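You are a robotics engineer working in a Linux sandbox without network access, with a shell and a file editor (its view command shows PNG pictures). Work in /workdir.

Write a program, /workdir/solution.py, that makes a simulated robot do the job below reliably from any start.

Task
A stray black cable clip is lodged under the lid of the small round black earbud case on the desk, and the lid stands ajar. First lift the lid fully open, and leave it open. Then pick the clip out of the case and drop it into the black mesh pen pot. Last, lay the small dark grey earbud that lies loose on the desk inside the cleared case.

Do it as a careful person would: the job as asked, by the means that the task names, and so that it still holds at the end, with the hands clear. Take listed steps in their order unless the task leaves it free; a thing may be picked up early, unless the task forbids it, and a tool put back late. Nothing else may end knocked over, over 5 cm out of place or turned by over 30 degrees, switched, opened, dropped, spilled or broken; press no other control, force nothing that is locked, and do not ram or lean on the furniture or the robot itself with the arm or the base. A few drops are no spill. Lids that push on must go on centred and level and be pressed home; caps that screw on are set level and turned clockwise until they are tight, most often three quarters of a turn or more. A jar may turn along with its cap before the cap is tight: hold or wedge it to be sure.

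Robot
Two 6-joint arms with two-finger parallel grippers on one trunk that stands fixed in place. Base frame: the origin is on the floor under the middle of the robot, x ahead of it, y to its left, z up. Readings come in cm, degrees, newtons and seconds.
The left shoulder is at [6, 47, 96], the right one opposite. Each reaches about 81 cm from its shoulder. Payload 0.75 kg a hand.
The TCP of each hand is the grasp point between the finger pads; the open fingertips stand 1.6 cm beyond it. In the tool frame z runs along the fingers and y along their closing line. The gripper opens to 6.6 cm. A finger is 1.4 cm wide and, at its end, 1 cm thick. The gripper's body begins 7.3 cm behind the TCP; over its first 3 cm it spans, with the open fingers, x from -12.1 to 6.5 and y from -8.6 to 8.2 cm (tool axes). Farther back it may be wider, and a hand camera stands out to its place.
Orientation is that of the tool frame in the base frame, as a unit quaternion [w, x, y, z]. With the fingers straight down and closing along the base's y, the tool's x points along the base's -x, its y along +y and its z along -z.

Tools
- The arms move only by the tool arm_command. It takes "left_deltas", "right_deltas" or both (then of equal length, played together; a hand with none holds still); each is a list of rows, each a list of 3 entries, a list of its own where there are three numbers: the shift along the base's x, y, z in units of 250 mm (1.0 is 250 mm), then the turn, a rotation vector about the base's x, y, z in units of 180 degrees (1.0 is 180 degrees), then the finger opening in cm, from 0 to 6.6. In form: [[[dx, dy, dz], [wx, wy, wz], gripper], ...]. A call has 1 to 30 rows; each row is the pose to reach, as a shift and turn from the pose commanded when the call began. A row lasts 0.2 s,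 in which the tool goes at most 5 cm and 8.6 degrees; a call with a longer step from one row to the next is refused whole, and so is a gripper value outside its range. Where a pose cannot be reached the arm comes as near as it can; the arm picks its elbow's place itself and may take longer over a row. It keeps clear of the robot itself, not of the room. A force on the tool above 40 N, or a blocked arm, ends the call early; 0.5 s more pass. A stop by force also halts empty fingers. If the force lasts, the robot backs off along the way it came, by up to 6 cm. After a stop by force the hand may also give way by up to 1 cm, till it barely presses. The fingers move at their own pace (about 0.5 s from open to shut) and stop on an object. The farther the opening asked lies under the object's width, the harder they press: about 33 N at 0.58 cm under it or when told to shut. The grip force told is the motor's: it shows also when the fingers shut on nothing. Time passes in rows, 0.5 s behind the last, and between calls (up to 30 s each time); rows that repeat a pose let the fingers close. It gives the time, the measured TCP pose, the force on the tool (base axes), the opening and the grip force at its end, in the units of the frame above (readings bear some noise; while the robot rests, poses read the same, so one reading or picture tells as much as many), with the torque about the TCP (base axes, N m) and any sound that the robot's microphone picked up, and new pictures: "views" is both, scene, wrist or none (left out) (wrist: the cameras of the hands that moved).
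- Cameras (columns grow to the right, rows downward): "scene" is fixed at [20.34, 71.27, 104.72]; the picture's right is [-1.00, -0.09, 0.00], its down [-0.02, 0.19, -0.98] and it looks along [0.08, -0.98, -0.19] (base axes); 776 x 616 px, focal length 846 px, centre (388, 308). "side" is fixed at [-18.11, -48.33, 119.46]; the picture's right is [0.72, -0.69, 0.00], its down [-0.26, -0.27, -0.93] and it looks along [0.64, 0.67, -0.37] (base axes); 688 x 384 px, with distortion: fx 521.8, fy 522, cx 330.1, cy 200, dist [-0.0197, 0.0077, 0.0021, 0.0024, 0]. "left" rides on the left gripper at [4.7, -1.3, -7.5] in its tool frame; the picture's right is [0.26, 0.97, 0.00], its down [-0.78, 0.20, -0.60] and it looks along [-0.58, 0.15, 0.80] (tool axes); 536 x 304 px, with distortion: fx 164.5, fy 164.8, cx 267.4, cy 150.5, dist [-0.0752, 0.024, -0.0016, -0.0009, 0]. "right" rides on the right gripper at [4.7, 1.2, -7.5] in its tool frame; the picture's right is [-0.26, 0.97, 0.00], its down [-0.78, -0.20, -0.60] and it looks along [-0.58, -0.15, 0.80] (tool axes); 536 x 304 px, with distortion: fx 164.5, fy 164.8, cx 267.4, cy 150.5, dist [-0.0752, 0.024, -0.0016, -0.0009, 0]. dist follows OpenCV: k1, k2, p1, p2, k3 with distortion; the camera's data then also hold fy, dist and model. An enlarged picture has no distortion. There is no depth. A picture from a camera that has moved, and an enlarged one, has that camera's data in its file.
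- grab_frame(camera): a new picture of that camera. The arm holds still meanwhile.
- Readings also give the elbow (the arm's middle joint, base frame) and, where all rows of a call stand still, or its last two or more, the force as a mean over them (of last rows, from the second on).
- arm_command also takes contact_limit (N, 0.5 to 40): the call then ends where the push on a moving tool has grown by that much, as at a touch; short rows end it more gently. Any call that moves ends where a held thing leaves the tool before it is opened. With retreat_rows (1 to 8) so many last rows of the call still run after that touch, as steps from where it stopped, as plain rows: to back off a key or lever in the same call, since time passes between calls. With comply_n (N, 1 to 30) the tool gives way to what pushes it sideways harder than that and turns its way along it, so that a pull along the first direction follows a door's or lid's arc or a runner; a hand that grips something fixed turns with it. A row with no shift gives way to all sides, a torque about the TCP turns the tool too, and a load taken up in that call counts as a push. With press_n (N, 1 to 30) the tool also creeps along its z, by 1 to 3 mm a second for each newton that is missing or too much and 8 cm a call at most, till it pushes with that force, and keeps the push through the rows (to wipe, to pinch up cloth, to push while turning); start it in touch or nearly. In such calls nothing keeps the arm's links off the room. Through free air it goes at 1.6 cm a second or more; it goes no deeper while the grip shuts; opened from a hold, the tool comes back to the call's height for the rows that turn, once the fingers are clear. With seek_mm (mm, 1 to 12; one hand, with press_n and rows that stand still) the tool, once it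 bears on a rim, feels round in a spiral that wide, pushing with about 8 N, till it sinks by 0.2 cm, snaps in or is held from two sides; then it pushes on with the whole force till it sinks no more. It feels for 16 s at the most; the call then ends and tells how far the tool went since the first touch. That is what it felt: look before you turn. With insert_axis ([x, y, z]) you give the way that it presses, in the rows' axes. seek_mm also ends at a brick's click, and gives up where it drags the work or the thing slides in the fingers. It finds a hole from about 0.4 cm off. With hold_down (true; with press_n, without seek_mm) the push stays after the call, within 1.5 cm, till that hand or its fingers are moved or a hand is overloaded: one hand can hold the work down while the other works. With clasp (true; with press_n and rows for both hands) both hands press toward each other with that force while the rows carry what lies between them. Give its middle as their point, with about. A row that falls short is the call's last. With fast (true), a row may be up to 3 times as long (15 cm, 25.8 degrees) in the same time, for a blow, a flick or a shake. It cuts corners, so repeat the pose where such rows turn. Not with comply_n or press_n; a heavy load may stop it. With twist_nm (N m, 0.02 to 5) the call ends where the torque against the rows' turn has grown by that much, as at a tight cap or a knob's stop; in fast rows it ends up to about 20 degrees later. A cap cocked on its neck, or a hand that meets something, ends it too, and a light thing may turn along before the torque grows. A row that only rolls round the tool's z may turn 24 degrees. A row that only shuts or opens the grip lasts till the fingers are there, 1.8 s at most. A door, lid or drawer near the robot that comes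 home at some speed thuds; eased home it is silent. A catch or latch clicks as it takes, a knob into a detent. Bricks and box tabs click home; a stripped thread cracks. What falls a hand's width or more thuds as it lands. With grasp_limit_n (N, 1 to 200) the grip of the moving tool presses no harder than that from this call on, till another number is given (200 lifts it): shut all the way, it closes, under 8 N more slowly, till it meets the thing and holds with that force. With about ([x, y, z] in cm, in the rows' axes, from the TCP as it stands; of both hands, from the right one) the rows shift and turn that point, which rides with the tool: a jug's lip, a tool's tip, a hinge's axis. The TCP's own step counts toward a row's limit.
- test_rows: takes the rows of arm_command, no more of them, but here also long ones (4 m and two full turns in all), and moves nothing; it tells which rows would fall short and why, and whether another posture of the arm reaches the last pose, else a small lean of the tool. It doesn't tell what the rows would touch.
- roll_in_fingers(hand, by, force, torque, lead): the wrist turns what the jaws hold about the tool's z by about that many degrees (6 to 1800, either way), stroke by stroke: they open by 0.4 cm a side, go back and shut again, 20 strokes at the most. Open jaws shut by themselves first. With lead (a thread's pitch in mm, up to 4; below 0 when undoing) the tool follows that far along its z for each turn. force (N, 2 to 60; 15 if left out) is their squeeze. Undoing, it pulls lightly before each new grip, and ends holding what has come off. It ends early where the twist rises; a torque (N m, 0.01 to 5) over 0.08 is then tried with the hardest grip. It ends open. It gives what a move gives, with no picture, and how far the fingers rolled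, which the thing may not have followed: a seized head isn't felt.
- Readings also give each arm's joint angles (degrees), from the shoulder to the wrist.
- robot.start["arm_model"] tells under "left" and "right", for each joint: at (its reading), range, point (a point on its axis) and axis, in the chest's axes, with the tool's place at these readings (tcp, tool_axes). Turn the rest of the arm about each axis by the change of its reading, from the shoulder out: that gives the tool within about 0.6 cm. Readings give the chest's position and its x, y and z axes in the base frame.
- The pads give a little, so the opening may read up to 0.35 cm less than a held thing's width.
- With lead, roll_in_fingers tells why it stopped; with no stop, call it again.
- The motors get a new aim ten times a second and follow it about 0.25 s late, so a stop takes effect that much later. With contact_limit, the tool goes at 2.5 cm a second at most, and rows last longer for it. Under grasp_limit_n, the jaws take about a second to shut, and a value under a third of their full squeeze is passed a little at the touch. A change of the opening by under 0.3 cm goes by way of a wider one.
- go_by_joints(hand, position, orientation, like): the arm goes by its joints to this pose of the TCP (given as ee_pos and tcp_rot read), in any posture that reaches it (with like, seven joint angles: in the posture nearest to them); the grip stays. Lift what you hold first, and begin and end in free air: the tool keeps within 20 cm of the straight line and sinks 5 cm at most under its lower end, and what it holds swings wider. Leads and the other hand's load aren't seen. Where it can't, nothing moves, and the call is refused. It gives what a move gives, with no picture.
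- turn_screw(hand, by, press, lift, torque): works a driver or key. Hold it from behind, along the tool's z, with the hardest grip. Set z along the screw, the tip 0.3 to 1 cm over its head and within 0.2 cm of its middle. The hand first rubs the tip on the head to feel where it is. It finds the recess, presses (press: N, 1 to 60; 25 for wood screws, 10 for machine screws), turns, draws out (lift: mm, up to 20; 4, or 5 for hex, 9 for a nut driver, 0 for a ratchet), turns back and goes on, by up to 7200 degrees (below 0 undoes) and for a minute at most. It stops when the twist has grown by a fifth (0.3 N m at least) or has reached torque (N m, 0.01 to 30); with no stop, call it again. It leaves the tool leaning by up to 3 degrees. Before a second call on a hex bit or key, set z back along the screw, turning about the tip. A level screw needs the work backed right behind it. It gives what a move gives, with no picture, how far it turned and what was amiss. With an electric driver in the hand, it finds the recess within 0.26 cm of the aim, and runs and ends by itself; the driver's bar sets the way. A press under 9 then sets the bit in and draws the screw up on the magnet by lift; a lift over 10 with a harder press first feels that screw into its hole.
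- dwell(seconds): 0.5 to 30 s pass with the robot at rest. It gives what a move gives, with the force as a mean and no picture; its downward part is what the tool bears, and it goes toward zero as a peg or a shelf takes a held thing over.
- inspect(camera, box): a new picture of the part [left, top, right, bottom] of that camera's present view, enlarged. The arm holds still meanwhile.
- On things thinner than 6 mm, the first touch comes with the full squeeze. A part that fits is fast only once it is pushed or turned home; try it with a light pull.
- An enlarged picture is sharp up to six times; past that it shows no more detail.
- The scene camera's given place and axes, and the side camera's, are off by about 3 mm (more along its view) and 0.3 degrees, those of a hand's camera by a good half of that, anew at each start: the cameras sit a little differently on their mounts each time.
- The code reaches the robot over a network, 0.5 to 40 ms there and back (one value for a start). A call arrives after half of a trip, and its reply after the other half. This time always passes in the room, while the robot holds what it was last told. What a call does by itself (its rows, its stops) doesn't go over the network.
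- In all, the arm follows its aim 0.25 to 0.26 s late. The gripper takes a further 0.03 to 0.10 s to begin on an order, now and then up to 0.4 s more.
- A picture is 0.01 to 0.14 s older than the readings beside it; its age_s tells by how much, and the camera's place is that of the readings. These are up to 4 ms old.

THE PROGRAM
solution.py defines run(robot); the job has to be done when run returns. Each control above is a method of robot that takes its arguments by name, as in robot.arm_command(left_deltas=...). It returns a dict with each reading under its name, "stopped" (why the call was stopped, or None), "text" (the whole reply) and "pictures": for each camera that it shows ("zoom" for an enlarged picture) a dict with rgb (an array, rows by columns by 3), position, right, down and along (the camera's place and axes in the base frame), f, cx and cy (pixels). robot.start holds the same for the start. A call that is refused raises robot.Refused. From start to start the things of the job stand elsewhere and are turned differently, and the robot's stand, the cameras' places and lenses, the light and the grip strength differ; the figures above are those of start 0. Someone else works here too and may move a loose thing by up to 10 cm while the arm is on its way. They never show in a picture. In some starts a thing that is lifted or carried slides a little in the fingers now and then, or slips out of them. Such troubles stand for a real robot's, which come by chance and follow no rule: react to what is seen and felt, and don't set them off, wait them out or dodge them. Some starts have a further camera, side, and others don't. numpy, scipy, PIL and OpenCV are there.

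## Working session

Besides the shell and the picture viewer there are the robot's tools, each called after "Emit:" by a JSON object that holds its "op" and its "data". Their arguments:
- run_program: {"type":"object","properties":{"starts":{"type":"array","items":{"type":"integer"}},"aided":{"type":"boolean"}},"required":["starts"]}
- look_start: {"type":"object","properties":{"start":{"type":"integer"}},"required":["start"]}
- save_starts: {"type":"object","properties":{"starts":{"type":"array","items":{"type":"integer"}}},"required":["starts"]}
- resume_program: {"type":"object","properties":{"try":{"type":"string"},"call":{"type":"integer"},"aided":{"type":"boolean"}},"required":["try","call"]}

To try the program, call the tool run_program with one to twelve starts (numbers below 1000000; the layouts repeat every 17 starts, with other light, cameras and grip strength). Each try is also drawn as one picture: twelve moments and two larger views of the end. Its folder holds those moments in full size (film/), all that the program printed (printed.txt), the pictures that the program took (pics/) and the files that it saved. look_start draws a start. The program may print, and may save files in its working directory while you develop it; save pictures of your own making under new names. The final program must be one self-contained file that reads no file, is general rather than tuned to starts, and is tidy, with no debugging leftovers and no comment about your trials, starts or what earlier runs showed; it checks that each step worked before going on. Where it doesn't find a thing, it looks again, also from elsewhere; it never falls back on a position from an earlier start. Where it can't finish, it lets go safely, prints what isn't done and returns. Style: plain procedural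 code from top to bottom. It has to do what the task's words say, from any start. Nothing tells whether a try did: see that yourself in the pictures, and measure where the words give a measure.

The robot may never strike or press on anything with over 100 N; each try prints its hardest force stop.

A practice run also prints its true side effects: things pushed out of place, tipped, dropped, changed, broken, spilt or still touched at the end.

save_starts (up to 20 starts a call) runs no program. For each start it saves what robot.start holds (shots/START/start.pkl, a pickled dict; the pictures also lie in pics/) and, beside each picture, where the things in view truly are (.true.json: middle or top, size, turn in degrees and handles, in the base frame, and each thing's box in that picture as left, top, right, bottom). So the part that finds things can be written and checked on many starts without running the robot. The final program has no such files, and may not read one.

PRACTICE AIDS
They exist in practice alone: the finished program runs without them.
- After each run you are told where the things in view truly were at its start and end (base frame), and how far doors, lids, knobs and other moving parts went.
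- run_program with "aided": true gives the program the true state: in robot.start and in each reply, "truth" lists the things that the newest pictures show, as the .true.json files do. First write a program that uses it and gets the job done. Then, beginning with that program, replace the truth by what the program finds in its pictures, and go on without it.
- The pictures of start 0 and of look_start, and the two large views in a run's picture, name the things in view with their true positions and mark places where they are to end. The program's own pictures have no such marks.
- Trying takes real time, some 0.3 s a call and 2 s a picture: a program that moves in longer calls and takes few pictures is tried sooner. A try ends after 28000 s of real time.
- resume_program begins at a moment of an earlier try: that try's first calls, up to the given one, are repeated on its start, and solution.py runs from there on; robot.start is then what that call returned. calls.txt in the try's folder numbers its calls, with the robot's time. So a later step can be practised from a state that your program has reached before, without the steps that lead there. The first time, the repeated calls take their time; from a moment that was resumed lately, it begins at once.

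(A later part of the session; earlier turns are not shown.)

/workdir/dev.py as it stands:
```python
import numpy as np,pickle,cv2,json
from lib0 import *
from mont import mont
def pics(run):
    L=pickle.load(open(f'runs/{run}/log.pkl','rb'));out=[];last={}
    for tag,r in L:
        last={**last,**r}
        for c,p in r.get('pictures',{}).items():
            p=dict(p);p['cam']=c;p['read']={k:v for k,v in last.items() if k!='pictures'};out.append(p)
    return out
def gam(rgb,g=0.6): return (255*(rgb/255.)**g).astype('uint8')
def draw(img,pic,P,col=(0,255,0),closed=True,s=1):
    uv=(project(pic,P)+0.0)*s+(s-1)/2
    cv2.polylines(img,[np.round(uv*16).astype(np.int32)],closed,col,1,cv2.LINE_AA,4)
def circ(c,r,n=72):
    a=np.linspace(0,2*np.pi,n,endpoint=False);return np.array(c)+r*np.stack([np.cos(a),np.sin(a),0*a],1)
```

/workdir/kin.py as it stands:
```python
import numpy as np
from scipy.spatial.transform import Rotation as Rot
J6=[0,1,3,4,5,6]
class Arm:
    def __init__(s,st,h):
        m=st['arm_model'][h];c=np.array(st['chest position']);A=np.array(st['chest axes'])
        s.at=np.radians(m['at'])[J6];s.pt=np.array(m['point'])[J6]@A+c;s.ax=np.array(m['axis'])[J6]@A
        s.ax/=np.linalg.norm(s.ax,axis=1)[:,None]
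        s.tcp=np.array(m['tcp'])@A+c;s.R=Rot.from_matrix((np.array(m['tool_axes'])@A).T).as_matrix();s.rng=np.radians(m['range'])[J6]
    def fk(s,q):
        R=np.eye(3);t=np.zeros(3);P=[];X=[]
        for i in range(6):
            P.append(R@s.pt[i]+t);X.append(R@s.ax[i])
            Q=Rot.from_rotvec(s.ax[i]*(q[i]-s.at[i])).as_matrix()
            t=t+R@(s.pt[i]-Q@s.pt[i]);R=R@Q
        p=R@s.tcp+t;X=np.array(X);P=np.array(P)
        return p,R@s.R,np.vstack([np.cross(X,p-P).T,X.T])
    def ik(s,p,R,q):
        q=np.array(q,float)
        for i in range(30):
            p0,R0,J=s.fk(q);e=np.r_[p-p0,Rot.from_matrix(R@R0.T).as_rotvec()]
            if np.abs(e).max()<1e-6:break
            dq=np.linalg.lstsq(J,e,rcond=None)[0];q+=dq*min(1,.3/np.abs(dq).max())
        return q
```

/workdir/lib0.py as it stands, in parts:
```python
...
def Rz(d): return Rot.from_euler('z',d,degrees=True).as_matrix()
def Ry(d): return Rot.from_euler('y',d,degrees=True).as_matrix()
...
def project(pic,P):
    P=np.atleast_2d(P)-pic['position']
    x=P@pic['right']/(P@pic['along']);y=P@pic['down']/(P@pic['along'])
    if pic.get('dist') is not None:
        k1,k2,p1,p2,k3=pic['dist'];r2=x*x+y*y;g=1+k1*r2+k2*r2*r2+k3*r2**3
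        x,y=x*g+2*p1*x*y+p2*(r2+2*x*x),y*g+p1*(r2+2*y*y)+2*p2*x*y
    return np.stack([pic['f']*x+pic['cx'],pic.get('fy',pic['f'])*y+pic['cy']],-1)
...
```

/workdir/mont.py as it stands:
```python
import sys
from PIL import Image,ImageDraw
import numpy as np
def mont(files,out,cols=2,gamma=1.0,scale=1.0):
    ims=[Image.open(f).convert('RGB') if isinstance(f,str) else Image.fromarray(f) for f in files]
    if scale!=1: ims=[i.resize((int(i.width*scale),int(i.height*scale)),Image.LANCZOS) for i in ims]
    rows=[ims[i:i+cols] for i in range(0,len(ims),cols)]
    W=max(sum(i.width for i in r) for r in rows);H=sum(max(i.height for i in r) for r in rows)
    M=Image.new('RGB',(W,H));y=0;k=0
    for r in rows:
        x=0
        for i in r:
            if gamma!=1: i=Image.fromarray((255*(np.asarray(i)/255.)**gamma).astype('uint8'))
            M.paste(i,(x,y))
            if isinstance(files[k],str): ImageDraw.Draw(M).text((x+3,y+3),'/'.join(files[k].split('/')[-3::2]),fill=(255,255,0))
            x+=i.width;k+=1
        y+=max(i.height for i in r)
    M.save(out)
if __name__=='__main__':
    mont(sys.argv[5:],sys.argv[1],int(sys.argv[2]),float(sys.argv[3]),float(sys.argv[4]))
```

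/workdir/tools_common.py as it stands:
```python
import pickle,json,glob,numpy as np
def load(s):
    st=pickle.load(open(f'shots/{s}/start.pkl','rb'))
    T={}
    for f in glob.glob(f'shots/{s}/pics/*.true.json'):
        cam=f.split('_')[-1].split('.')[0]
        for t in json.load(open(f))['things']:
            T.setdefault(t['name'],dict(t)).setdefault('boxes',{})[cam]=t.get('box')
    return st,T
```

Emit:
{"op": "run_program", "data": {"starts": [2,12,14], "aided": true}}

```text
start 2: the program ran to its end; ended at 36 s after 51 calls; force stops 0; side effects: none; picture: runs/005_start2/film.png
truly, at the start (base frame, cm): earbud case lid middle [40.7, 4.5, 78.8], turned to 24.8 degrees (shut 0.0, open 100.0); cable clip middle [40.0, 4.5, 76.4], turned -90.0 degrees; pen pot middle [41.0, -12.1, 80.2], turned -163.0 degrees; left earbud middle [50.8, 5.4, 75.6], turned 160.0 degrees; earbud case well top [40.0, 4.5, 76.1], turned -100.0 degrees; bench side speaker power button middle [57.2, -27.1, 96.8], slid to -0.0 (shut 0.0, open 0.2); earbud case middle [40.0, 4.5, 75.9], turned -90.0 degrees; bench side speaker level knob middle [51.1, -41.2, 97.0], turned to 135.0 degrees (shut 0.0, open 270.0); jack adapter middle [68.9, 17.7, 91.9], turned -40.0 degrees; clear pen middle [57.7, 29.8, 76.3], turned -68.0 degrees; usb adapter middle [68.7, 10.4, 91.8], turned -98.0 degrees; clear pen button middle [60.6, 22.6, 76.8], slid to -0.0 (shut 0.0, open 0.4); sticky note pad middle [59.6, 21.8, 75.7], turned -87.0 degrees; monitor screen middle [72.8, 13.6, 108.2], turned to -0.0 degrees (shut 0.0, open 16.0); grey laptop lid middle [40.7, -40.0, 77.0], turned to -0.0 degrees (shut 0.0, open 105.0); grey laptop middle [40.8, -40.1, 75.9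], turned -147.0 degrees
truly, at the end (base frame, cm): earbud case lid middle [40.7, 4.5, 78.8], turned to 24.8 degrees (shut 0.0, open 100.0); cable clip middle [40.0, 4.5, 76.4], turned -90.0 degrees; pen pot middle [41.0, -12.1, 80.2], turned -163.0 degrees; left earbud middle [50.8, 5.4, 75.6], turned 160.0 degrees; earbud case well top [40.0, 4.5, 76.1], turned -100.0 degrees; earbud case middle [40.0, 4.5, 75.9], turned -90.0 degrees; mic gain knob middle [64.5, 0.7, 78.0], turned to 0.0 degrees (shut 0.0, open 270.0); line gain knob middle [64.4, -3.8, 78.0], turned to 0.0 degrees (shut 0.0, open 270.0); phantom power button middle [65.0, 2.7, 77.6], slid to -0.0 (shut 0.0, open 0.2); usb adapter middle [68.7, 10.4, 91.8], turned -98.0 degrees; volume knob middle [64.6, 7.7, 77.8], turned to 0.0 degrees (shut 0.0, open 270.0); monitor dimmer button middle [70.7, -4.1, 94.7], slid to -0.0 (shut 0.0, open 0.2); monitor brighter button middle [70.8, -6.3, 94.7], slid to -0.0 (shut 0.0, open 0.2); monitor power button middle [70.8, -8.7, 94.7], slid to -0.0 (shut 0.0, open 0.2); bench side speaker power button middle [57.2, -27.1, 96.8], slid to -0.0 (shut 0.0, open 0.2); mouse click button middle [64.8, -13.0, 78.0], slid to -0.0 (shut 0.0, open 0.1)
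truly, parts that move: earbud case lid turns from 0 (shut) to 100 (open) degrees: 24.8 at the start, 24.8 to 24.8 on the way, 24.8 at the end; bench side speaker power button slides from 0 (shut) to 2 (open) mm: -0 at the start, -0 to -0 on the way, -0 at the end; bench side speaker level knob turns from 0 (shut) to 270 (open) degrees: 135 at the start, 135 to 135 on the way, 135 at the end; clear pen button slides from 0 (shut) to 4 (open) mm: -0 at the start, -0 to -0 on the way, -0 at the end; monitor screen turns from 0 (shut) to 16 (open) degrees: -0 at the start, -0 to -0 on the way, -0 at the end; grey laptop lid turns from 0 (shut) to 105 (open) degrees: -0 at the start, -0 to -0 on the way, -0 at the end; mic gain knob turns from 0 (shut) to 270 (open) degrees: 0 at the start, 0 to 0 on the way, 0 at the end; monitor dimmer button slides from 0 (shut) to 2 (open) mm: -0 at the start, -0 to -0 on the way, -0 at the end
e t 5.7
goto left [43.5  0.2 92. ] -> [43.18  0.03 93.92] err [-0.32 -0.17  1.92] rerr [-1.49 -1.02 -0.02] F [-18.9, 26.4, -6.5] None t 6.6
goto left [43.5  4.2 92. ] -> [43.53  4.23 90.22] err [ 0.03  0.03 -1.78] rerr [ 1.27  1.28 -0.  ] F [18.4, -25.6, 1.5] None t 7.5
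goto left [43.5  0.2 92. ] -> [43.65  0.37 93.75] err [0.15 0.17 1.75] rerr [-1.39 -1.14  0.11] F [-18.2, 27.5, -7.0] None t 8.5
goto left [43.5 -3.8 92. ] -> [43.5  -0.68 93.25] err [0.   3.12 1.25] rerr [-1.06 -0.67  0.25] F [-6.5, 10.7, 0.0] None t 9.3
goto left [43.5  0.2 92. ] -> [43.33  0.19 89.88] err [-0.17 -0.01 -2.12] rerr [ 1.64  1.17 -0.32] F [21.7, -29.4, 1.3] None t 10.0
goto left [43.5  0.2 89. ] -> [43.46  0.27 89.04] err [-0.04  0.07  0.04] rerr [ 0.02  0.02 -0.23] F [22.8, -29.9, 1.3] None t 10.7
goto left [43.5  0.2 92. ] -> [43.68  0.05 94.1 ] err [ 0.18 -0.15  2.1 ] rerr [-1.74 -1.25  0.19] F [-18.5, 25.5, -5.7] None t 11.4
goto left [43.5  3.2 94. ] -> [43.46  3.24 94.22] err [-0.04  0.04  0.22] rerr [ 0.23 -0.23  0.34] F [-13.9, 18.0, -3.3] None t 12.7
goto left [43.5  3.2 94. ] -> [43.61  3.31 92.  ] err [ 0.11  0.11 -2.  ] rerr [ 1.47  1.68 -0.26] F [16.7, -23.8, 1.1] None t 14.1
goto left [43.5  3.2 94. ] -> [43.3   3.17 95.35] err [-0.2  -0.03  1.35] rerr [-1.21 -9.54  0.68] F [-10.6, 10.9, -1.5] None t 15.6
goto left [43.5  3.2 94. ] -> [43.46  3.25 92.02] err [-0.04  0.05 -1.98] rerr [1.9  1.52 0.15] F [21.1, -23.9, 2.7] None t 16.8
goto left [43.5  3.2 94. ] -> [43.6   3.43 95.07] err [0.1  0.23 1.07] rerr [-14.89  -0.52  -0.42] F [-9.6, 13.0, -1.1] None t 18.1
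goto left [43.5  3.2 94. ] -> [43.4   3.29 92.75] err [-0.1   0.09 -1.25] rerr [0.88 1.07 0.45] F [-6.2, 7.0, -3.9] None t 19.7
goto left [43.5  3.2 94. ] -> [43.45  3.34 95.02] err [-0.05  0.14  1.02] rerr [ 0.91 -1.18 -3.65] F [-7.0, 9.5, 0.0] None t 22.0
goto left [37.5  0.2 92. ] -> [37.46  0.27 90.24] err [-0.04  0.07 -1.76] rerr [ 1.6   1.21 -0.58] F [8.2, -21.3, -4.4] None t 24.1
goto left [43.5  6.2 95. ] -> [43.42  6.05 96.78] err [-0.08 -0.15  1.78] rerr [-1.15  2.01  1.86] F [-22.4, 22.8, -8.3] None t 27.3
goto left [43.5  6.2 95. ] -> [43.61  6.21 94.04] err [ 0.11  0.01 -0.96] rerr [ 1.72  0.34 -0.8 ] F [18.1, -18.0, 5.6] None t 30.2
goto left [43.5  8.2 95. ] -> [43.34  7.97 94.2 ] err [-0.16 -0.23 -0.8 ] rerr [ 3.14  0.54 -0.23] F [22.7, -24.8, 4.6] None t 33.1
goto left [43.5  0.2 92. ] -> [43.66  0.51 93.68] err [0.16 0.31 1.68] rerr [-1.55  2.55  0.67] F [-13.4, 17.1, -2.9] None t 36.1

start 12: the program ran to its end; ended at 37 s after 51 calls; force stops 0; side effects: none; picture: runs/005_start12/film.png
truly, at the start (base frame, cm): earbud case lid middle [45.7, 18.0, 78.8], turned to 24.8 degrees (shut 0.0, open 100.0); cable clip middle [45.0, 18.0, 76.4], turned -90.0 degrees; pen pot middle [39.6, -0.2, 80.2], turned -37.0 degrees; left earbud middle [47.2, 9.9, 75.6], turned 128.0 degrees; earbud case well top [45.0, 18.0, 76.1], turned -100.0 degrees; earbud case middle [45.0, 18.0, 75.9], turned -90.0 degrees; laptop second ctrl key middle [52.8, 46.9, 76.6], slid to -0.0 (shut 0.0, open 0.1); laptop fn key middle [50.6, 49.4, 76.6], slid to -0.0 (shut 0.0, open 0.1); bench side speaker power button middle [62.2, -27.1, 96.8], slid to -0.0 (shut 0.0, open 0.2); laptop second alt key middle [48.7, 51.5, 76.6], slid to -0.0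 (shut 0.0, open 0.1); laptop second shift key middle [53.7, 48.7, 76.6], slid to -0.0 (shut 0.0, open 0.1); laptop slash key middle [51.4, 51.3, 76.6], slid to -0.0 (shut 0.0, open 0.1); laptop full stop key middle [50.1, 52.7, 76.6], slid to -0.0 (shut 0.0, open 0.1); laptop comma key middle [48.9, 54.1, 76.6], slid to -0.0 (shut 0.0, open 0.1); laptop space key middle [44.0, 56.8, 76.6], slid to -0.0 (shut 0.0, open 0.1); laptop enter key middle [55.4, 49.6, 76.6], slid to -0.0 (shut 0.0, open 0.1)
truly, at the end (base frame, cm): earbud case lid middle [45.7, 18.0, 78.8], turned to 24.8 degrees (shut 0.0, open 100.0); cable clip middle [45.0, 18.0, 76.4], turned -90.0 degrees; pen pot middle [39.6, -0.2, 80.2], turned -37.0 degrees; left earbud middle [47.2, 9.9, 75.6], turned 128.0 degrees; earbud case well top [45.0, 18.0, 76.1], turned -100.0 degrees; earbud case middle [45.0, 18.0, 75.9], turned -90.0 degrees; sticky note pad middle [64.6, 21.8, 75.7], turned -87.0 degrees; usb adapter middle [73.7, 10.4, 91.8], turned -98.0 degrees; jack adapter middle [73.9, 17.7, 91.9], turned -40.0 degrees; volume knob middle [69.6, 7.7, 77.8], turned to 0.0 degrees (shut 0.0, open 270.0); clear pen middle [62.7, 29.8, 76.3], turned -68.0 degrees; phantom power button middle [70.0, 2.7, 77.6], slid to -0.0 (shut 0.0, open 0.2); mic gain knob middle [69.5, 0.7, 78.0], turned to 0.0 degrees (shut 0.0, open 270.0); line gain knob middle [69.4, -3.8, 78.0], turned to 0.0 degrees (shut 0.0, open 270.0); monitor screen middle [77.8, 13.6, 108.2], turned to -0.0 degrees (shut 0.0, open 16.0); audio interface middle [75.2, 1.0, 77.7], turned -92.0 degrees
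truly, parts that move: earbud case lid turns from 0 (shut) to 100 (open) degrees: 24.8 at the start, 24.8 to 24.8 on the way, 24.8 at the end; laptop second ctrl key slides from 0 (shut) to 1 (open) mm: -0 at the start, -0 to -0 on the way, -0 at the end; laptop fn key slides from 0 (shut) to 1 (open) mm: -0 at the start, -0 to -0 on the way, -0 at the end; bench side speaker power button slides from 0 (shut) to 2 (open) mm: -0 at the start, -0 to -0 on the way, -0 at the end; laptop second alt key slides from 0 (shut) to 1 (open) mm: -0 at the start, -0 to -0 on the way, -0 at the end; laptop second shift key slides from 0 (shut) to 1 (open) mm: -0 at the start, -0 to -0 on the way, -0 at the end; laptop slash key slides from 0 (shut) to 1 (open) mm: -0 at the start, -0 to -0 on the way, -0 at the end; laptop full stop key slides from 0 (shut) to 1 (open) mm: -0 at the start, -0 to -0 on the way, -0 at the end
0.2] None t 6.2
goto left [45.3 12.9 92. ] -> [44.84 12.93 93.48] err [-0.46  0.03  1.48] rerr [-1.39 -1.25  0.11] F [-16.1, 14.2, -3.8] None t 7.2
goto left [45.3 16.9 92. ] -> [45.45 16.71 90.36] err [ 0.15 -0.19 -1.64] rerr [1.14 1.62 0.1 ] F [17.6, -15.1, -1.0] None t 8.1
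goto left [45.3 12.9 92. ] -> [45.35 13.28 93.49] err [0.05 0.38 1.49] rerr [-1.11 -1.59 -0.44] F [-15.4, 14.9, -4.6] None t 9.0
goto left [45.3  8.9 92. ] -> [45.27  8.88 91.88] err [-0.03 -0.02 -0.12] rerr [ 0.  -0.1  0. ] F [-17.4, 19.3, -3.1] None t 10.0
goto left [45.3 12.9 92. ] -> [45.31 12.62 90.38] err [ 0.01 -0.28 -1.62] rerr [1.36 1.17 0.23] F [18.8, -18.5, -1.1] None t 11.0
goto left [45.3 12.9 89. ] -> [45.22 12.91 89.08] err [-0.08  0.01  0.08] rerr [0.   0.37 0.  ] F [19.2, -16.3, -1.4] None t 11.7
goto left [45.3 12.9 92. ] -> [45.17 13.11 91.42] err [-0.13  0.21 -0.58] rerr [0.32 0.48 0.26] F [-0.8, 0.8, -8.6] None t 12.5
goto left [45.3 15.9 94. ] -> [45.49 15.8  94.38] err [ 0.19 -0.1   0.38] rerr [-0.46 -0.46  0.11] F [-4.1, 3.8, -8.8] None t 13.4
goto left [45.3 15.9 94. ] -> [45.53 15.81 94.42] err [ 0.23 -0.09  0.42] rerr [-0.04  0.29 -0.36] F [14.8, -14.5, 0.6] None t 14.8
goto left [45.3 15.9 94. ] -> [45.12 15.99 95.57] err [-0.18  0.09  1.57] rerr [-0.87 -2.09  0.54] F [-21.0, 15.0, -5.7] None t 16.3
goto left [45.3 15.9 94. ] -> [45.4  15.81 92.42] err [ 0.1  -0.09 -1.58] rerr [ 1.11  1.96 -0.03] F [19.4, -13.2, -0.4] None t 17.4
goto left [45.3 15.9 94. ] -> [45.32 15.93 95.62] err [0.02 0.03 1.62] rerr [-1.67 -1.27 -0.86] F [-19.9, 18.3, -6.0] None t 19.0
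goto left [45.3 15.9 94. ] -> [45.27 15.75 92.31] err [-0.03 -0.15 -1.69] rerr [1.52 1.25 0.2 ] F [21.2, -17.5, 1.8] None t 20.5
goto left [45.3 15.9 94. ] -> [45.19 16.17 93.63] err [-0.11  0.27 -0.37] rerr [ 2.36  0.04 -0.2 ] F [5.6, -4.0, -6.6] None t 22.9
goto left [39.3 12.9 92. ] -> [39.55 12.8  92.8 ] err [ 0.25 -0.1   0.8 ] rerr [-0.26  0.08 -1.47] F [9.6, -15.6, -3.3] None t 25.0
goto left [45.3 18.9 95. ] -> [45.04 18.85 96.22] err [-0.26 -0.05  1.22] rerr [-1.49  2.15  1.28] F [-17.9, 13.1, -4.6] None t 28.1
goto left [45.3 18.9 95. ] -> [45.46 18.91 95.38] err [0.16 0.01 0.38] rerr [ 0.92 -0.11 -0.46] F [-1.1, 2.4, 4.3] None t 31.1
goto left [45.3 20.9 95. ] -> [45.19 20.63 93.19] err [-0.11 -0.27 -1.81] rerr [ 1.89  2.03 -0.39] F [17.1, -11.3, 0.1] None t 34.0
goto left [45.3 12.9 92. ] -> [45.17 13.43 93.42] err [-0.13  0.53  1.42] rerr [-1.67  2.2   0.66] F [-12.8, 11.6, -1.7] None t 37.0

start 14: the program ran to its end; ended at 38 s after 51 calls; force stops 0; side effects: none; picture: runs/005_start14/film.png
truly, at the start (base frame, cm): earbud case lid middle [40.7, 26.0, 78.8], turned to 24.8 degrees (shut 0.0, open 100.0); cable clip middle [40.0, 26.0, 76.4], turned -90.0 degrees; pen pot middle [35.0, 8.0, 80.2], turned 101.0 degrees; left earbud middle [46.9, 25.9, 75.6], turned -1.0 degrees; earbud case well top [40.0, 26.0, 76.1], turned -100.0 degrees; earbud case middle [40.0, 26.0, 75.9], turned -90.0 degrees; laptop fn key middle [45.6, 49.4, 76.6], slid to -0.0 (shut 0.0, open 0.1); laptop second alt key middle [43.7, 51.5, 76.6], slid to -0.0 (shut 0.0, open 0.1); laptop second ctrl key middle [47.8, 46.9, 76.6], slid to -0.0 (shut 0.0, open 0.1); laptop slash key middle [46.4, 51.3, 76.6], slid to -0.0 (shut 0.0, open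 0.1); laptop second shift key middle [48.7, 48.7, 76.6], slid to -0.0 (shut 0.0, open 0.1); laptop full stop key middle [45.1, 52.7, 76.6], slid to -0.0 (shut 0.0, open 0.1); laptop comma key middle [43.9, 54.1, 76.6], slid to -0.0 (shut 0.0, open 0.1); laptop space key middle [39.0, 56.8, 76.6], slid to -0.0 (shut 0.0, open 0.1); laptop letter m key middle [42.6, 55.5, 76.6], slid to -0.0 (shut 0.0, open 0.1); laptop letter n key middle [41.4, 57.0, 76.6], slid to -0.0 (shut 0.0, open 0.1)
truly, at the end (base frame, cm): earbud case lid middle [40.7, 26.0, 78.8], turned to 24.8 degrees (shut 0.0, open 100.0); cable clip middle [40.0, 26.0, 76.4], turned -90.0 degrees; pen pot middle [35.0, 8.0, 80.2], turned 101.0 degrees; left earbud middle [46.9, 25.9, 75.6], turned -1.0 degrees; earbud case well top [40.0, 26.0, 76.1], turned -100.0 degrees; earbud case middle [40.0, 26.0, 75.9], turned -90.0 degrees; clear pen middle [57.7, 29.8, 76.3], turned -68.0 degrees; sticky note pad middle [59.6, 21.8, 75.7], turned -87.0 degrees; jack adapter middle [68.8, 17.7, 91.9], turned -40.0 degrees; red video plug middle [54.6, 42.2, 76.0], turned 42.0 degrees; usb adapter middle [68.7, 10.4, 91.8], turned -98.0 degrees; laptop second ctrl key middle [47.8, 46.9, 76.6], slid to -0.0 (shut 0.0, open 0.1); volume knob middle [64.6, 7.8, 77.8], turned to 0.0 degrees (shut 0.0, open 270.0); laptop fn key middle [45.6, 49.4, 76.6], slid to -0.0 (shut 0.0, open 0.1); laptop second shift key middle [48.7, 48.7, 76.6], slid to -0.0 (shut 0.0, open 0.1); usb hub middle [67.0, 31.1, 75.9], turned -93.0 degrees
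truly, parts that move: earbud case lid turns from 0 (shut) to 100 (open) degrees: 24.8 at the start, 24.8 to 24.8 on the way, 24.8 at the end; laptop fn key slides from 0 (shut) to 1 (open) mm: -0 at the start, -0 to -0 on the way, -0 at the end; laptop second alt key slides from 0 (shut) to 1 (open) mm: -0 at the start, -0 to -0 on the way, -0 at the end; laptop second ctrl key slides from 0 (shut) to 1 (open) mm: -0 at the start, -0 to -0 on the way, -0 at the end; laptop slash key slides from 0 (shut) to 1 (open) mm: -0 at the start, -0 to -0 on the way, -0 at the end; laptop second shift key slides from 0 (shut) to 1 (open) mm: -0 at the start, -0 to -0 on the way, -0 at the end; laptop full stop key slides from 0 (shut) to 1 (open) mm: -0 at the start, -0 to -0 on the way, -0 at the end; laptop comma key slides from 0 (shut) to 1 (open) mm: -0 at the start, -0 to -0 on the way, -0 at the end
, -10.8, -0.8] None t 6.3
goto left [40.5 21.  92. ] -> [40.05 20.99 93.  ] err [-0.45 -0.01  1.  ] rerr [-1.26 -1.25 -0.11] F [-11.7, 9.7, -2.9] None t 7.2
goto left [40.5 25.  92. ] -> [40.72 24.84 91.19] err [ 0.22 -0.16 -0.81] rerr [0.67 1.17 0.17] F [11.3, -8.7, 0.1] None t 8.3
goto left [40.5 21.  92. ] -> [40.47 21.31 92.88] err [-0.03  0.31  0.88] rerr [-0.56 -0.91 -0.16] F [-11.4, 10.8, -2.7] None t 9.3
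goto left [40.5 17.  92. ] -> [40.38 16.94 91.85] err [-0.12 -0.06 -0.15] rerr [-0.11 -0.1  -0.01] F [-11.6, 10.4, -3.3] None t 10.2
goto left [40.5 21.  92. ] -> [40.55 20.67 90.83] err [ 0.05 -0.33 -1.17] rerr [1.37 1.17 0.12] F [13.0, -12.5, -0.3] None t 11.2
goto left [40.5 21.  89. ] -> [40.57 21.02 89.29] err [0.07 0.02 0.29] rerr [-0.11  0.02 -0.01] F [12.4, -10.2, -0.6] None t 11.9
goto left [40.5 21.  92. ] -> [40.26 21.28 91.17] err [-0.24  0.28 -0.83] rerr [0.33 0.36 0.14] F [-0.7, 0.9, -10.1] None t 12.7
goto left [40.5 24.  94. ] -> [40.65 23.75 94.46] err [ 0.15 -0.25  0.46] rerr [-0.34 -0.34  0.11] F [-4.0, 1.8, -8.9] None t 13.7
goto left [40.5 24.  94. ] -> [40.8  24.07 94.3 ] err [0.3  0.07 0.3 ] rerr [-0.15  0.4  -0.39] F [12.4, -9.4, -0.2] None t 15.0
goto left [40.5 24.  94. ] -> [40.2  24.02 94.96] err [-0.3   0.02  0.96] rerr [-0.76 -1.85  0.53] F [-14.7, 8.2, -4.0] None t 16.6
goto left [40.5 24.  94. ] -> [40.71 23.95 92.91] err [ 0.21 -0.05 -1.09] rerr [1.11 1.86 0.1 ] F [15.7, -7.9, -0.1] None t 17.8
goto left [40.5 24.  94. ] -> [40.41 24.13 95.14] err [-0.09  0.13  1.14] rerr [-1.56 -1.1  -1.3 ] F [-12.9, 10.9, -4.3] None t 19.3
goto left [40.5 24.  94. ] -> [40.48 23.92 92.81] err [-0.02 -0.08 -1.19] rerr [1.02 1.15 0.31] F [16.2, -11.3, 0.1] None t 20.9
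goto left [40.5 24.  94. ] -> [40.42 24.2  93.65] err [-0.08  0.2  -0.35] rerr [ 2.44  0.18 -0.31] F [1.4, -0.7, -8.3] None t 23.3
goto left [34.5 21.  92. ] -> [34.88 20.81 92.84] err [ 0.38 -0.19  0.84] rerr [-0.67  0.23 -0.77] F [7.5, -13.6, -3.4] None t 25.4
goto left [40.5 27.  95. ] -> [39.97 26.92 95.75] err [-0.53 -0.08  0.75] rerr [-1.52  1.58  0.55] F [-13.0, 7.4, -4.3] None t 28.6
goto left [40.5 27.  95. ] -> [40.66 27.13 95.09] err [0.16 0.13 0.09] rerr [ 0.34  0.46 -0.46] F [-11.9, 6.6, -1.5] None t 31.6
goto left [40.5 29.  95. ] -> [40.73 28.7  94.26] err [ 0.23 -0.3  -0.74] rerr [1.36 1.59 0.02] F [8.1, -5.6, -2.0] None t 34.5
goto left [40.5 21.  92. ] -> [40.58 21.33 93.03] err [0.08 0.33 1.03] rerr [-1.53  0.71  0.44] F [1.4, -0.8, 6.6] None t 37.5
```

```bash
cd /workdir; python3 -c "
from dev import *
out=[]
for run in ('005_start2','005_start12','005_start14'):
    P=pics(run)
    for i in (0,1,2):
        im=cv2.resize(P[i]['rgb'],None,fx=.4,fy=.4,interpolation=cv2.INTER_AREA);f=im.astype(float)
        w=(f[...,0]-f[...,2])/(f.sum(2)+15)
        out+= [gam(im),cv2.applyColorMap(np.clip(w*600+40,0,255).astype('uint8'),cv2.COLORMAP_VIRIDIS)[...,::-1].copy()]
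mont(out,'/tmp/a.png',6)
out=[]
for run in ('005_start2','005_start12','005_start14'):
    P=pics(run)
    for i in (4,):
        im=P[i]['rgb'];f=im.astype(float)
        w=(f[...,0]-f[...,2])/(f.sum(2)+15)
        out+= [gam(im),cv2.applyColorMap(np.clip(w*600+40,0,255).astype('uint8'),cv2.COLORMAP_VIRIDIS)[...,::-1].copy(),gam(P[i+20]['rgb'])]
mont(out,'/tmp/b.png',3)
"
```

```text
(no output)
```

View /tmp/a.png

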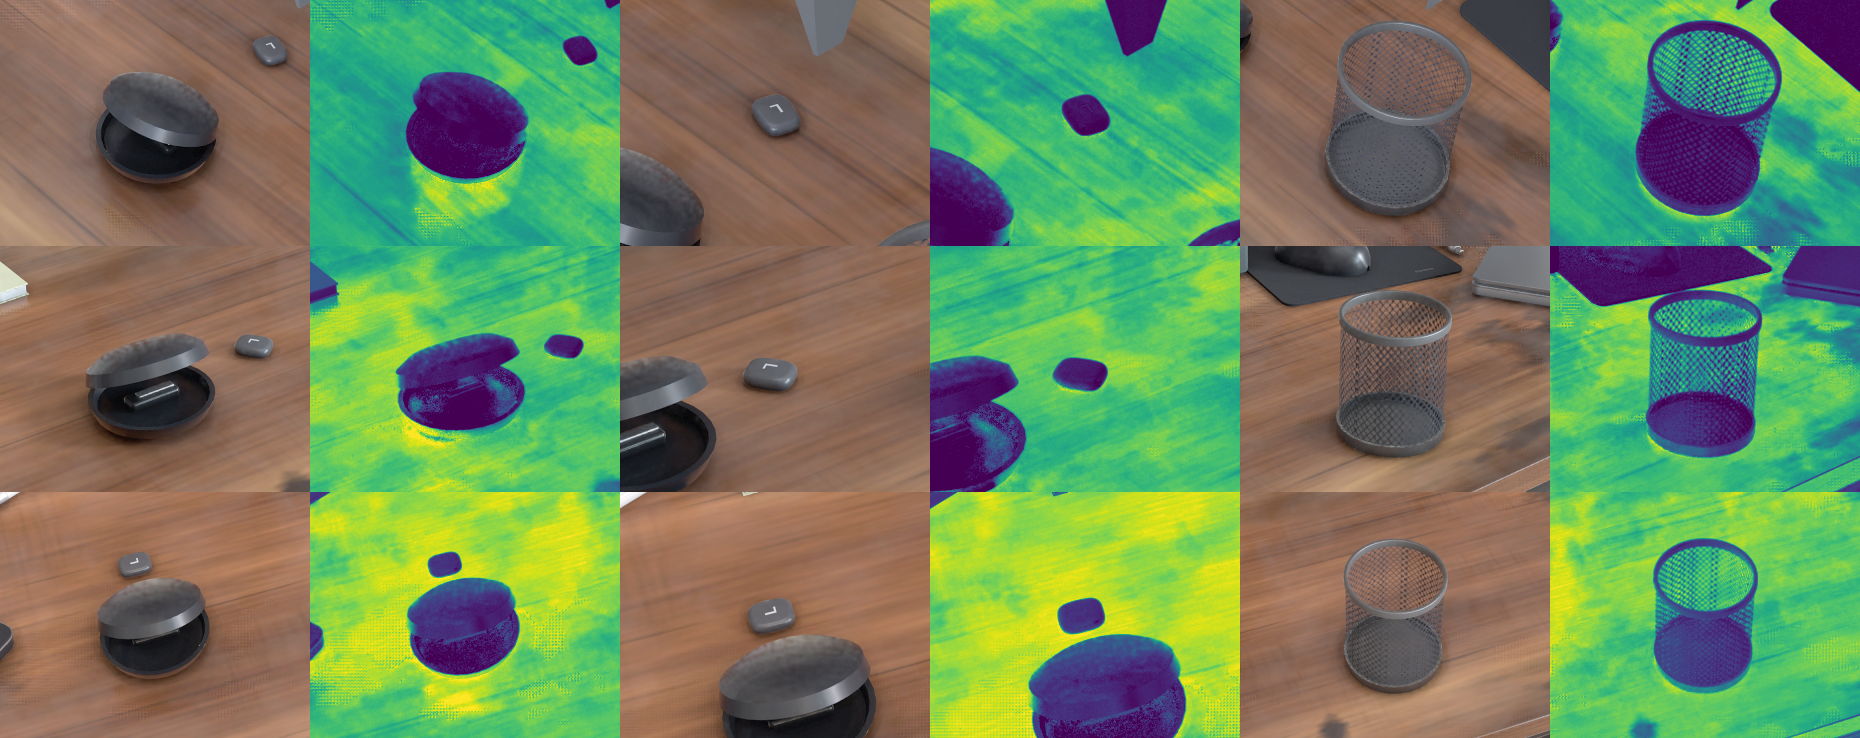

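View /tmp/b.png

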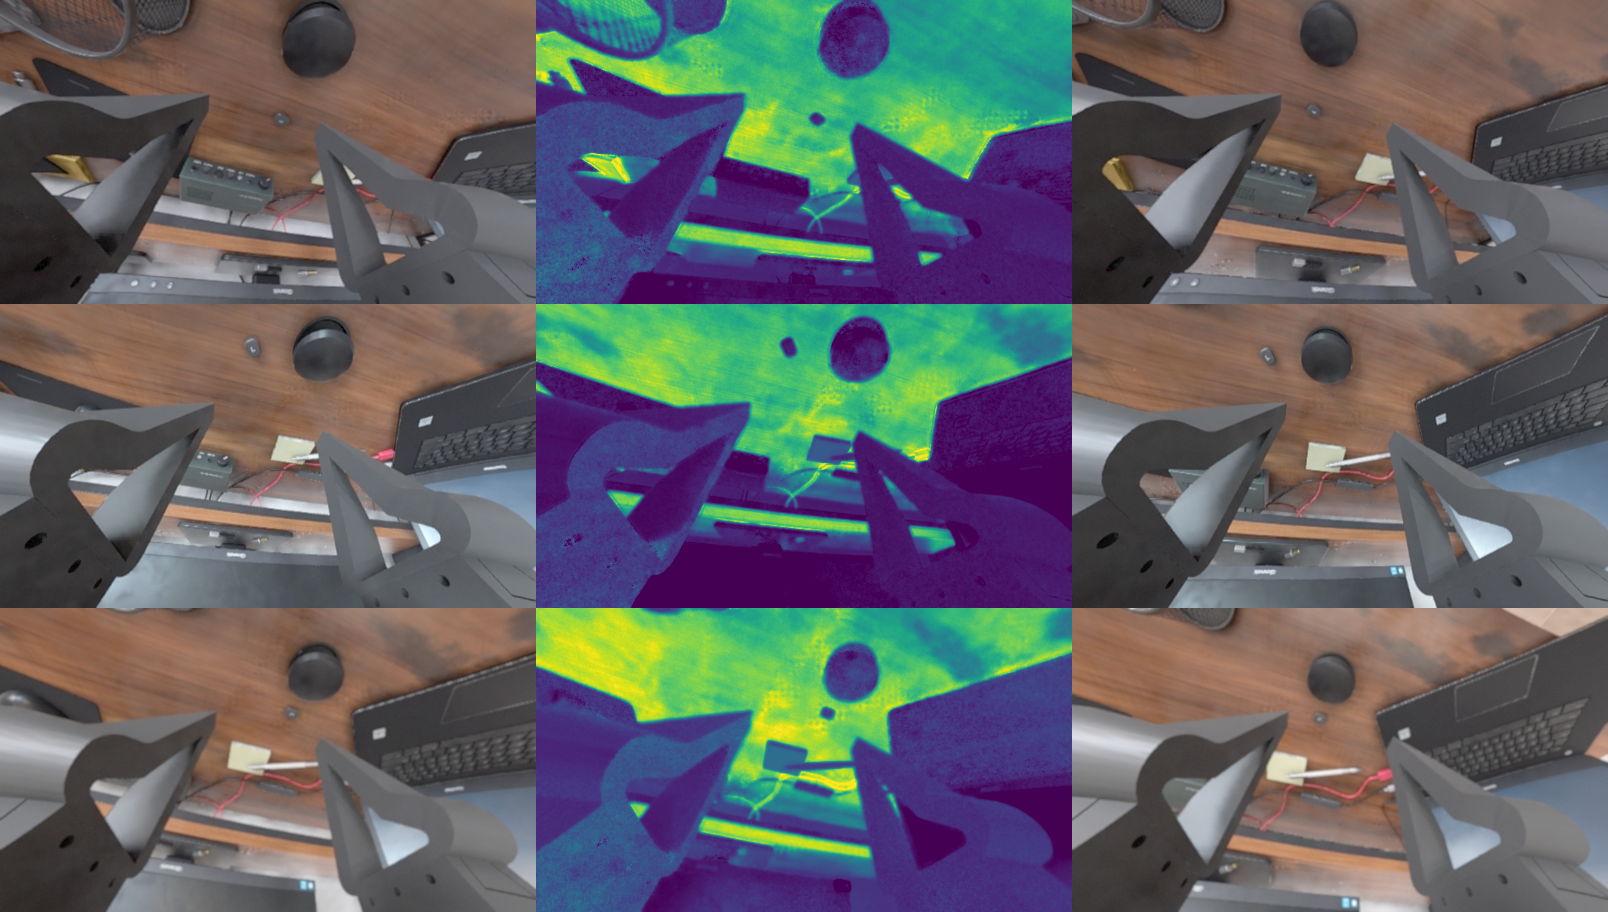

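```bash
cd /workdir
cat > fit.py <<'E'
import numpy as np,cv2
from scipy.optimize import least_squares
from scipy.spatial.transform import Rotation as Rot
from scipy.ndimage import map_coordinates
from lib0 import project,Rz,Ry
def ring(r,z,n=48):
    a=np.linspace(0,2*np.pi,n,endpoint=False);return np.stack([r*np.cos(a),r*np.sin(a),z+0*a],1)
def lathe(prof,n=48): return np.vstack([ring(r,z,n) for r,z in prof])
def woodness(rgb):
    f=rgb.astype(np.float32);return (f[...,0]-f[...,2])/(f.sum(-1)+15)
def outline(pic,parts,hiders=(),n=60):
    hulls=[];off=0
    for P in list(parts)+list(hiders):
        uv=project(pic,P).astype(np.float32);idx=cv2.convexHull(uv,returnPoints=False)[:,0];hulls.append((uv[idx],idx+off));off+=len(P)
    A=[];B=[];T=[];N=[];U=[]
    for k,(uv,idx) in enumerate(hulls[:len(parts)]):
        e=np.roll(uv,-1,0)-uv;L=np.linalg.norm(e,axis=1);cum=np.r_[0,np.cumsum(L)]
        s=(np.arange(n)+.5)/n*cum[-1];i=np.searchsorted(cum,s)-1;t=(s-cum[i])/L[i]
        p=uv[i]+t[:,None]*e[i];nr=np.stack([e[i,1],-e[i,0]],1)/L[i,None]
        nr*=np.sign(np.sum(nr*(p-uv.mean(0)),1))[:,None]
        ok=np.ones(n,bool)
        for j,(o,_) in enumerate(hulls):
            if j!=k: ok&=np.array([cv2.pointPolygonTest(o,(float(a),float(b)),True)<-2 for a,b in p])
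        A+=list(idx[i][ok]);B+=list(idx[(i+1)%len(idx)][ok]);T+=list(t[ok]);N+=list(nr[ok]);U+=list(p[ok])
    return np.array(A,int),np.array(B,int),np.array(T),np.array(N).reshape(-1,2),np.array(U).reshape(-1,2)
def edges(pic,U,N,reach,h=3):
    img=pic.setdefault('soft',cv2.GaussianBlur(pic['rgb'].astype(np.float32),(0,0),.7))
    s=np.arange(-reach-h-1,reach+h+2)
    tang=np.stack([-N[:,1],N[:,0]],1)
    XY=U[:,None]+s[None,:,None]*N[:,None]
    col=sum(cv2.remap(img,(XY+k*tang[:,None]).astype(np.float32),None,cv2.INTER_LINEAR,borderMode=cv2.BORDER_REPLICATE) for k in(-1,0,1))/3
    w=woodness(col);c=np.cumsum(np.pad(w,((0,0),(1,0))),1)
    j=np.arange(h+1,len(s)-h-1)
    step=((c[:,j+h+1]-c[:,j+1])-(c[:,j]-c[:,j-h]))/h
    b=np.argmax(step*(1-.3*(s[j]/reach)**2),1);r=np.arange(len(U));st=step[r,b];b=j[b]
    win=col[r[:,None],b[:,None]+np.arange(-h,h+1)]
    F=win[...,0]-win[...,2]
    fr=np.clip((F-F[:,:1])/np.maximum(F[:,-1:]-F[:,:1],1),0,1)
    d=s[b]+h+.5-fr.sum(1)
    H,W=img.shape[:2];Q=U+d[:,None]*N
    ok=(st>.04)&(Q[:,0]>3)&(Q[:,0]<W-4)&(Q[:,1]>3)&(Q[:,1]<H-4)
    return Q,ok
def fit(fun,x,sig,reaches,n=60,h=3):
    """fun(x)->list of (pic,parts,hiders)"""
    x=np.array(x,float);x0=x.copy();sig=np.array(sig,float)
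    for reach in reaches:
        M=[]
        for pic,parts,hid in fun(x):
            a,b,t,N,U=outline(pic,parts,hid,n)
            if len(a)==0: M.append((a,b,t,N,U));continue
            Q,ok=edges(pic,U,N,reach,h);M.append((a[ok],b[ok],t[ok],N[ok],Q[ok]))
        def res(y,prior=True):
            out=[]
            for (pic,parts,hid),(a,b,t,N,Q) in zip(fun(y),M):
                P=np.vstack(parts);X=P[a]+t[:,None]*(P[b]-P[a]);out.append(np.sum((project(pic,X)-Q)*N,1) if len(a) else np.zeros(0))
            return np.concatenate(out+[(y-x0)/sig*.3]) if prior else out
        x=least_squares(res,x,loss='cauchy',f_scale=max(.5,reach/6),x_scale=sig,max_nfev=12).x
    return x,res(x,False),M
E
cat > /tmp/t1.py <<'E'
from dev import *;from fit import *
views=[]
for run in ('005_start2','005_start12','005_start14'):
    P=pics(run);T={t['name']:t for t in P[0]['read']['truth']}
    for p in P[:3]:
        for t in p['read']['truth']:T[t['name']]=t
    views.append((P[0],P[1],P[2],T))
P=pics('002_start0');T={t['name']:t for p in P for t in p['read']['truth']};views.append((P[0],P[1],None,T))
def sh(p,d): q=dict(p);q['cx']+=d[0];q['cy']+=d[1];return q
for v in views:
    for p in v[:3]:
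        if p: p['soft']=cv2.GaussianBlur(p['rgb'].astype(np.float32),(0,0),.7)
def case(x):
    out=[]
    for k,v in enumerate(views):
        C=np.array(v[3]['earbud case']['centre'])-[0,0,.6]
        lid=lathe([(x[0],0),(x[1],x[2]),(2.9,x[3]),(2.0,x[4]),(1.0,x[5]),(0,x[5]+.08)])
        out.append((sh(v[0],x[8+2*k:]),[ring(x[6],x[7])+C,(lid-[3.4,0,0])@Ry(24.8).T+C+[3.4,0,1.3]],[]))
    return out
x,r,M=fit(case,[3.5,3.5,.65,1.1,1.45,1.65,3.5,1.2]+[0]*8,[.1]*8+[30]*8,[40,40,20,10,5,4],n=100)
print(x,[np.median(abs(a)) for a in r]);out=[]
def show(fun,x,M,crop=None):
    for (p,parts,hid),m in zip(fun(x),M):
        im=gam(p['rgb']).copy()
        U=outline(p,parts,hid,200)[4]
        for u in U: cv2.circle(im,tuple(np.round(u).astype(int)),0,(0,255,0),-1)
        for u in m[4]: cv2.circle(im,tuple(np.round(u).astype(int)),1,(255,0,255),-1)
        c=U.mean(0).astype(int);im=np.pad(im,((250,250),(250,250),(0,0)))
        out.append(im[c[1]+250-crop:c[1]+250+crop,c[0]+250-230:c[0]+250+230].copy())
show(case,x,M,180)
def bud(a,b,h,e1,e2):
    t=np.linspace(0,2*np.pi,40,endpoint=False);P=[]
    for u in np.radians([-80,-60,-40,-20,-8,0,8,20,40,60,80]):
        k=np.cos(u)**e2;z=h*(1+np.sign(u)*abs(np.sin(u))**e2)
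        P.append(np.stack([a*k*np.sign(np.cos(t))*abs(np.cos(t))**e1,b*k*np.sign(np.sin(t))*abs(np.sin(t))**e1,z+0*t],1))
    return np.vstack(P)
def buds(x):
    return [(sh(v[1],x[5+2*k:]),[bud(*x[:5])@Rz(v[3]['left earbud']['yaw']).T+np.array(v[3]['left earbud']['centre'])-[0,0,.35]],[]) for k,v in enumerate(views)]
x,r,M=fit(buds,[.8,1,.35,.55,.55]+[0]*8,[.1]*5+[40]*8,[50,50,30,20,10,5,4])
print(x,[np.median(abs(a)) for a in r]);show(buds,x,M,90)
def pots(x):
    return [(sh(v[2],x[4+2*k:]),[lathe([(x[0],9.8),(x[0],x[1])])+np.array(v[3]['pen pot']['centre'])-[0,0,4.9],lathe([(x[2],0),(x[2],x[3])])+np.array(v[3]['pen pot']['centre'])-[0,0,4.9]],[]) for k,v in enumerate(views[:3])]
x,r,M=fit(pots,[4,9.3,4,.9]+[0]*6,[.1]*4+[40]*6,[30,30,20,10,5,4],h=4)
print(x,[np.median(abs(a)) for a in r]);show(pots,x,M,240)
mont(out,'/tmp/a.png',4)
E
PYTHONPATH=. python3 /tmp/t1.py
```

```text
Traceback (most recent call last):
  File "/tmp/t1.py", line 1, in <module>
    from dev import *;from fit import *
    ^^^^^^^^^^^^^^^^^
  File "/workdir/dev.py", line 1, in <module>
    import numpy as np,pickle,cv2,json
ModuleNotFoundError: No module named 'cv2'
```

View /tmp/a.png

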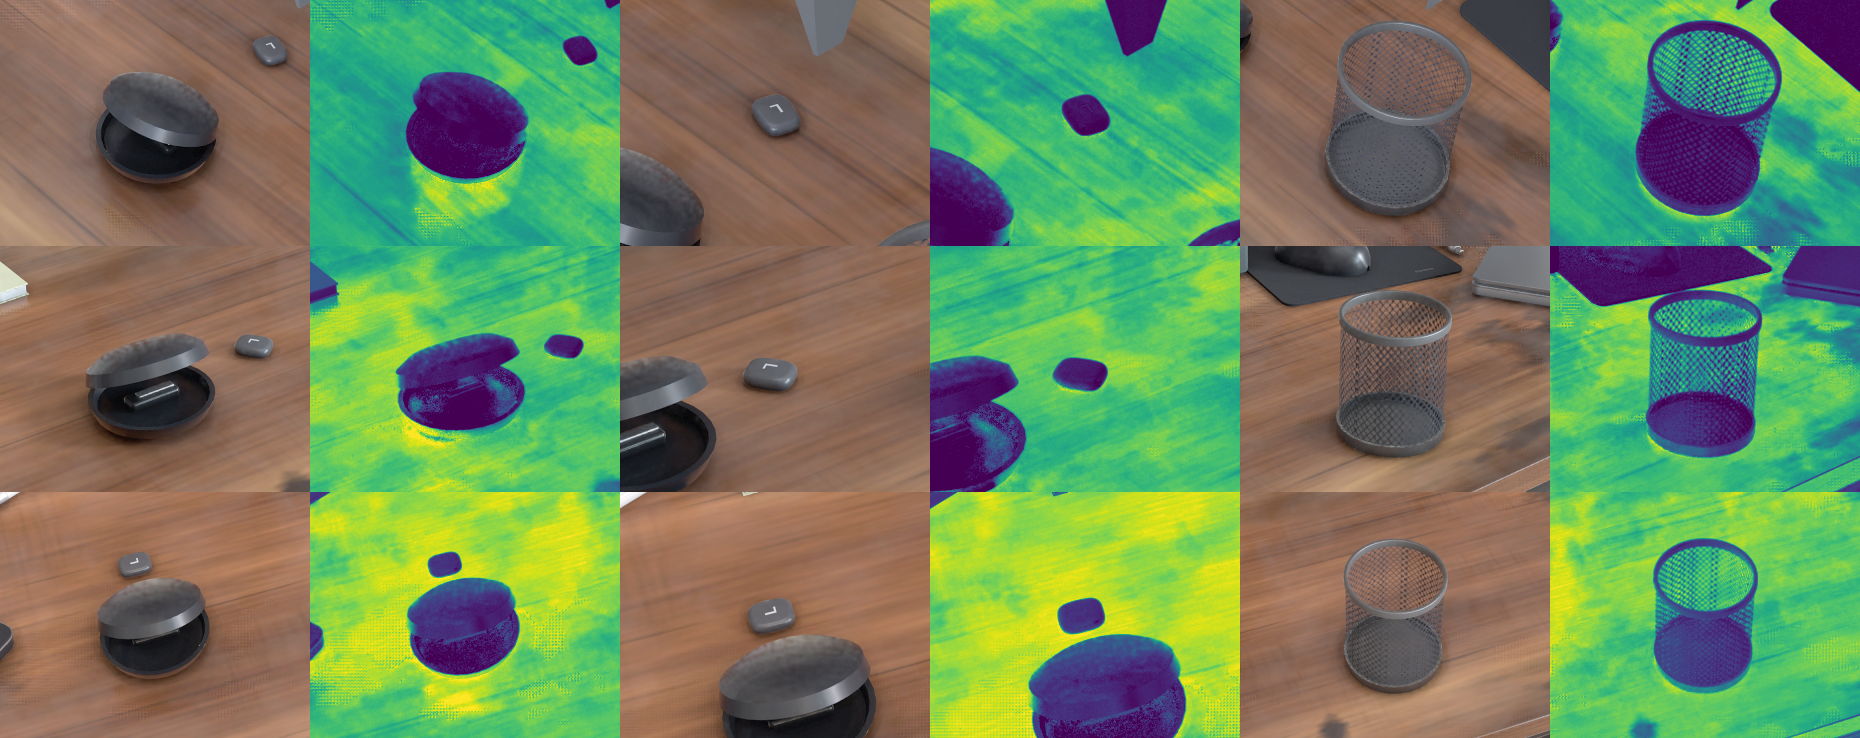

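```bash
cd /workdir; python3 < /tmp/t1.py
```

```text
[  3.48   3.29   0.68   0.98   1.38   1.56   3.49   1.24  -0.6  -17.57 -14.17   8.03  -9.51   0.65  27.63   2.48] [np.float64(0.4105402844143531), np.float64(0.681791201908423), np.float64(0.37435302274994486), np.float64(0.39240643140032916)]
[  0.89   1.09   0.42   0.6    0.63  -0.44 -19.78 -16.75   9.6  -12.82  -0.48  50.48   9.4 ] [np.float64(0.19691367839597398), np.float64(0.13492052006635066), np.float64(0.2881887640456762), np.float64(0.25664899558354626)]
[  4.06   9.13   4.03   1.14  -2.48 -15.39  -7.31   4.17  -5.98   0.76] [np.float64(0.8539188736322247), np.float64(0.8495810879484242), np.float64(0.5951467400143065)]
```

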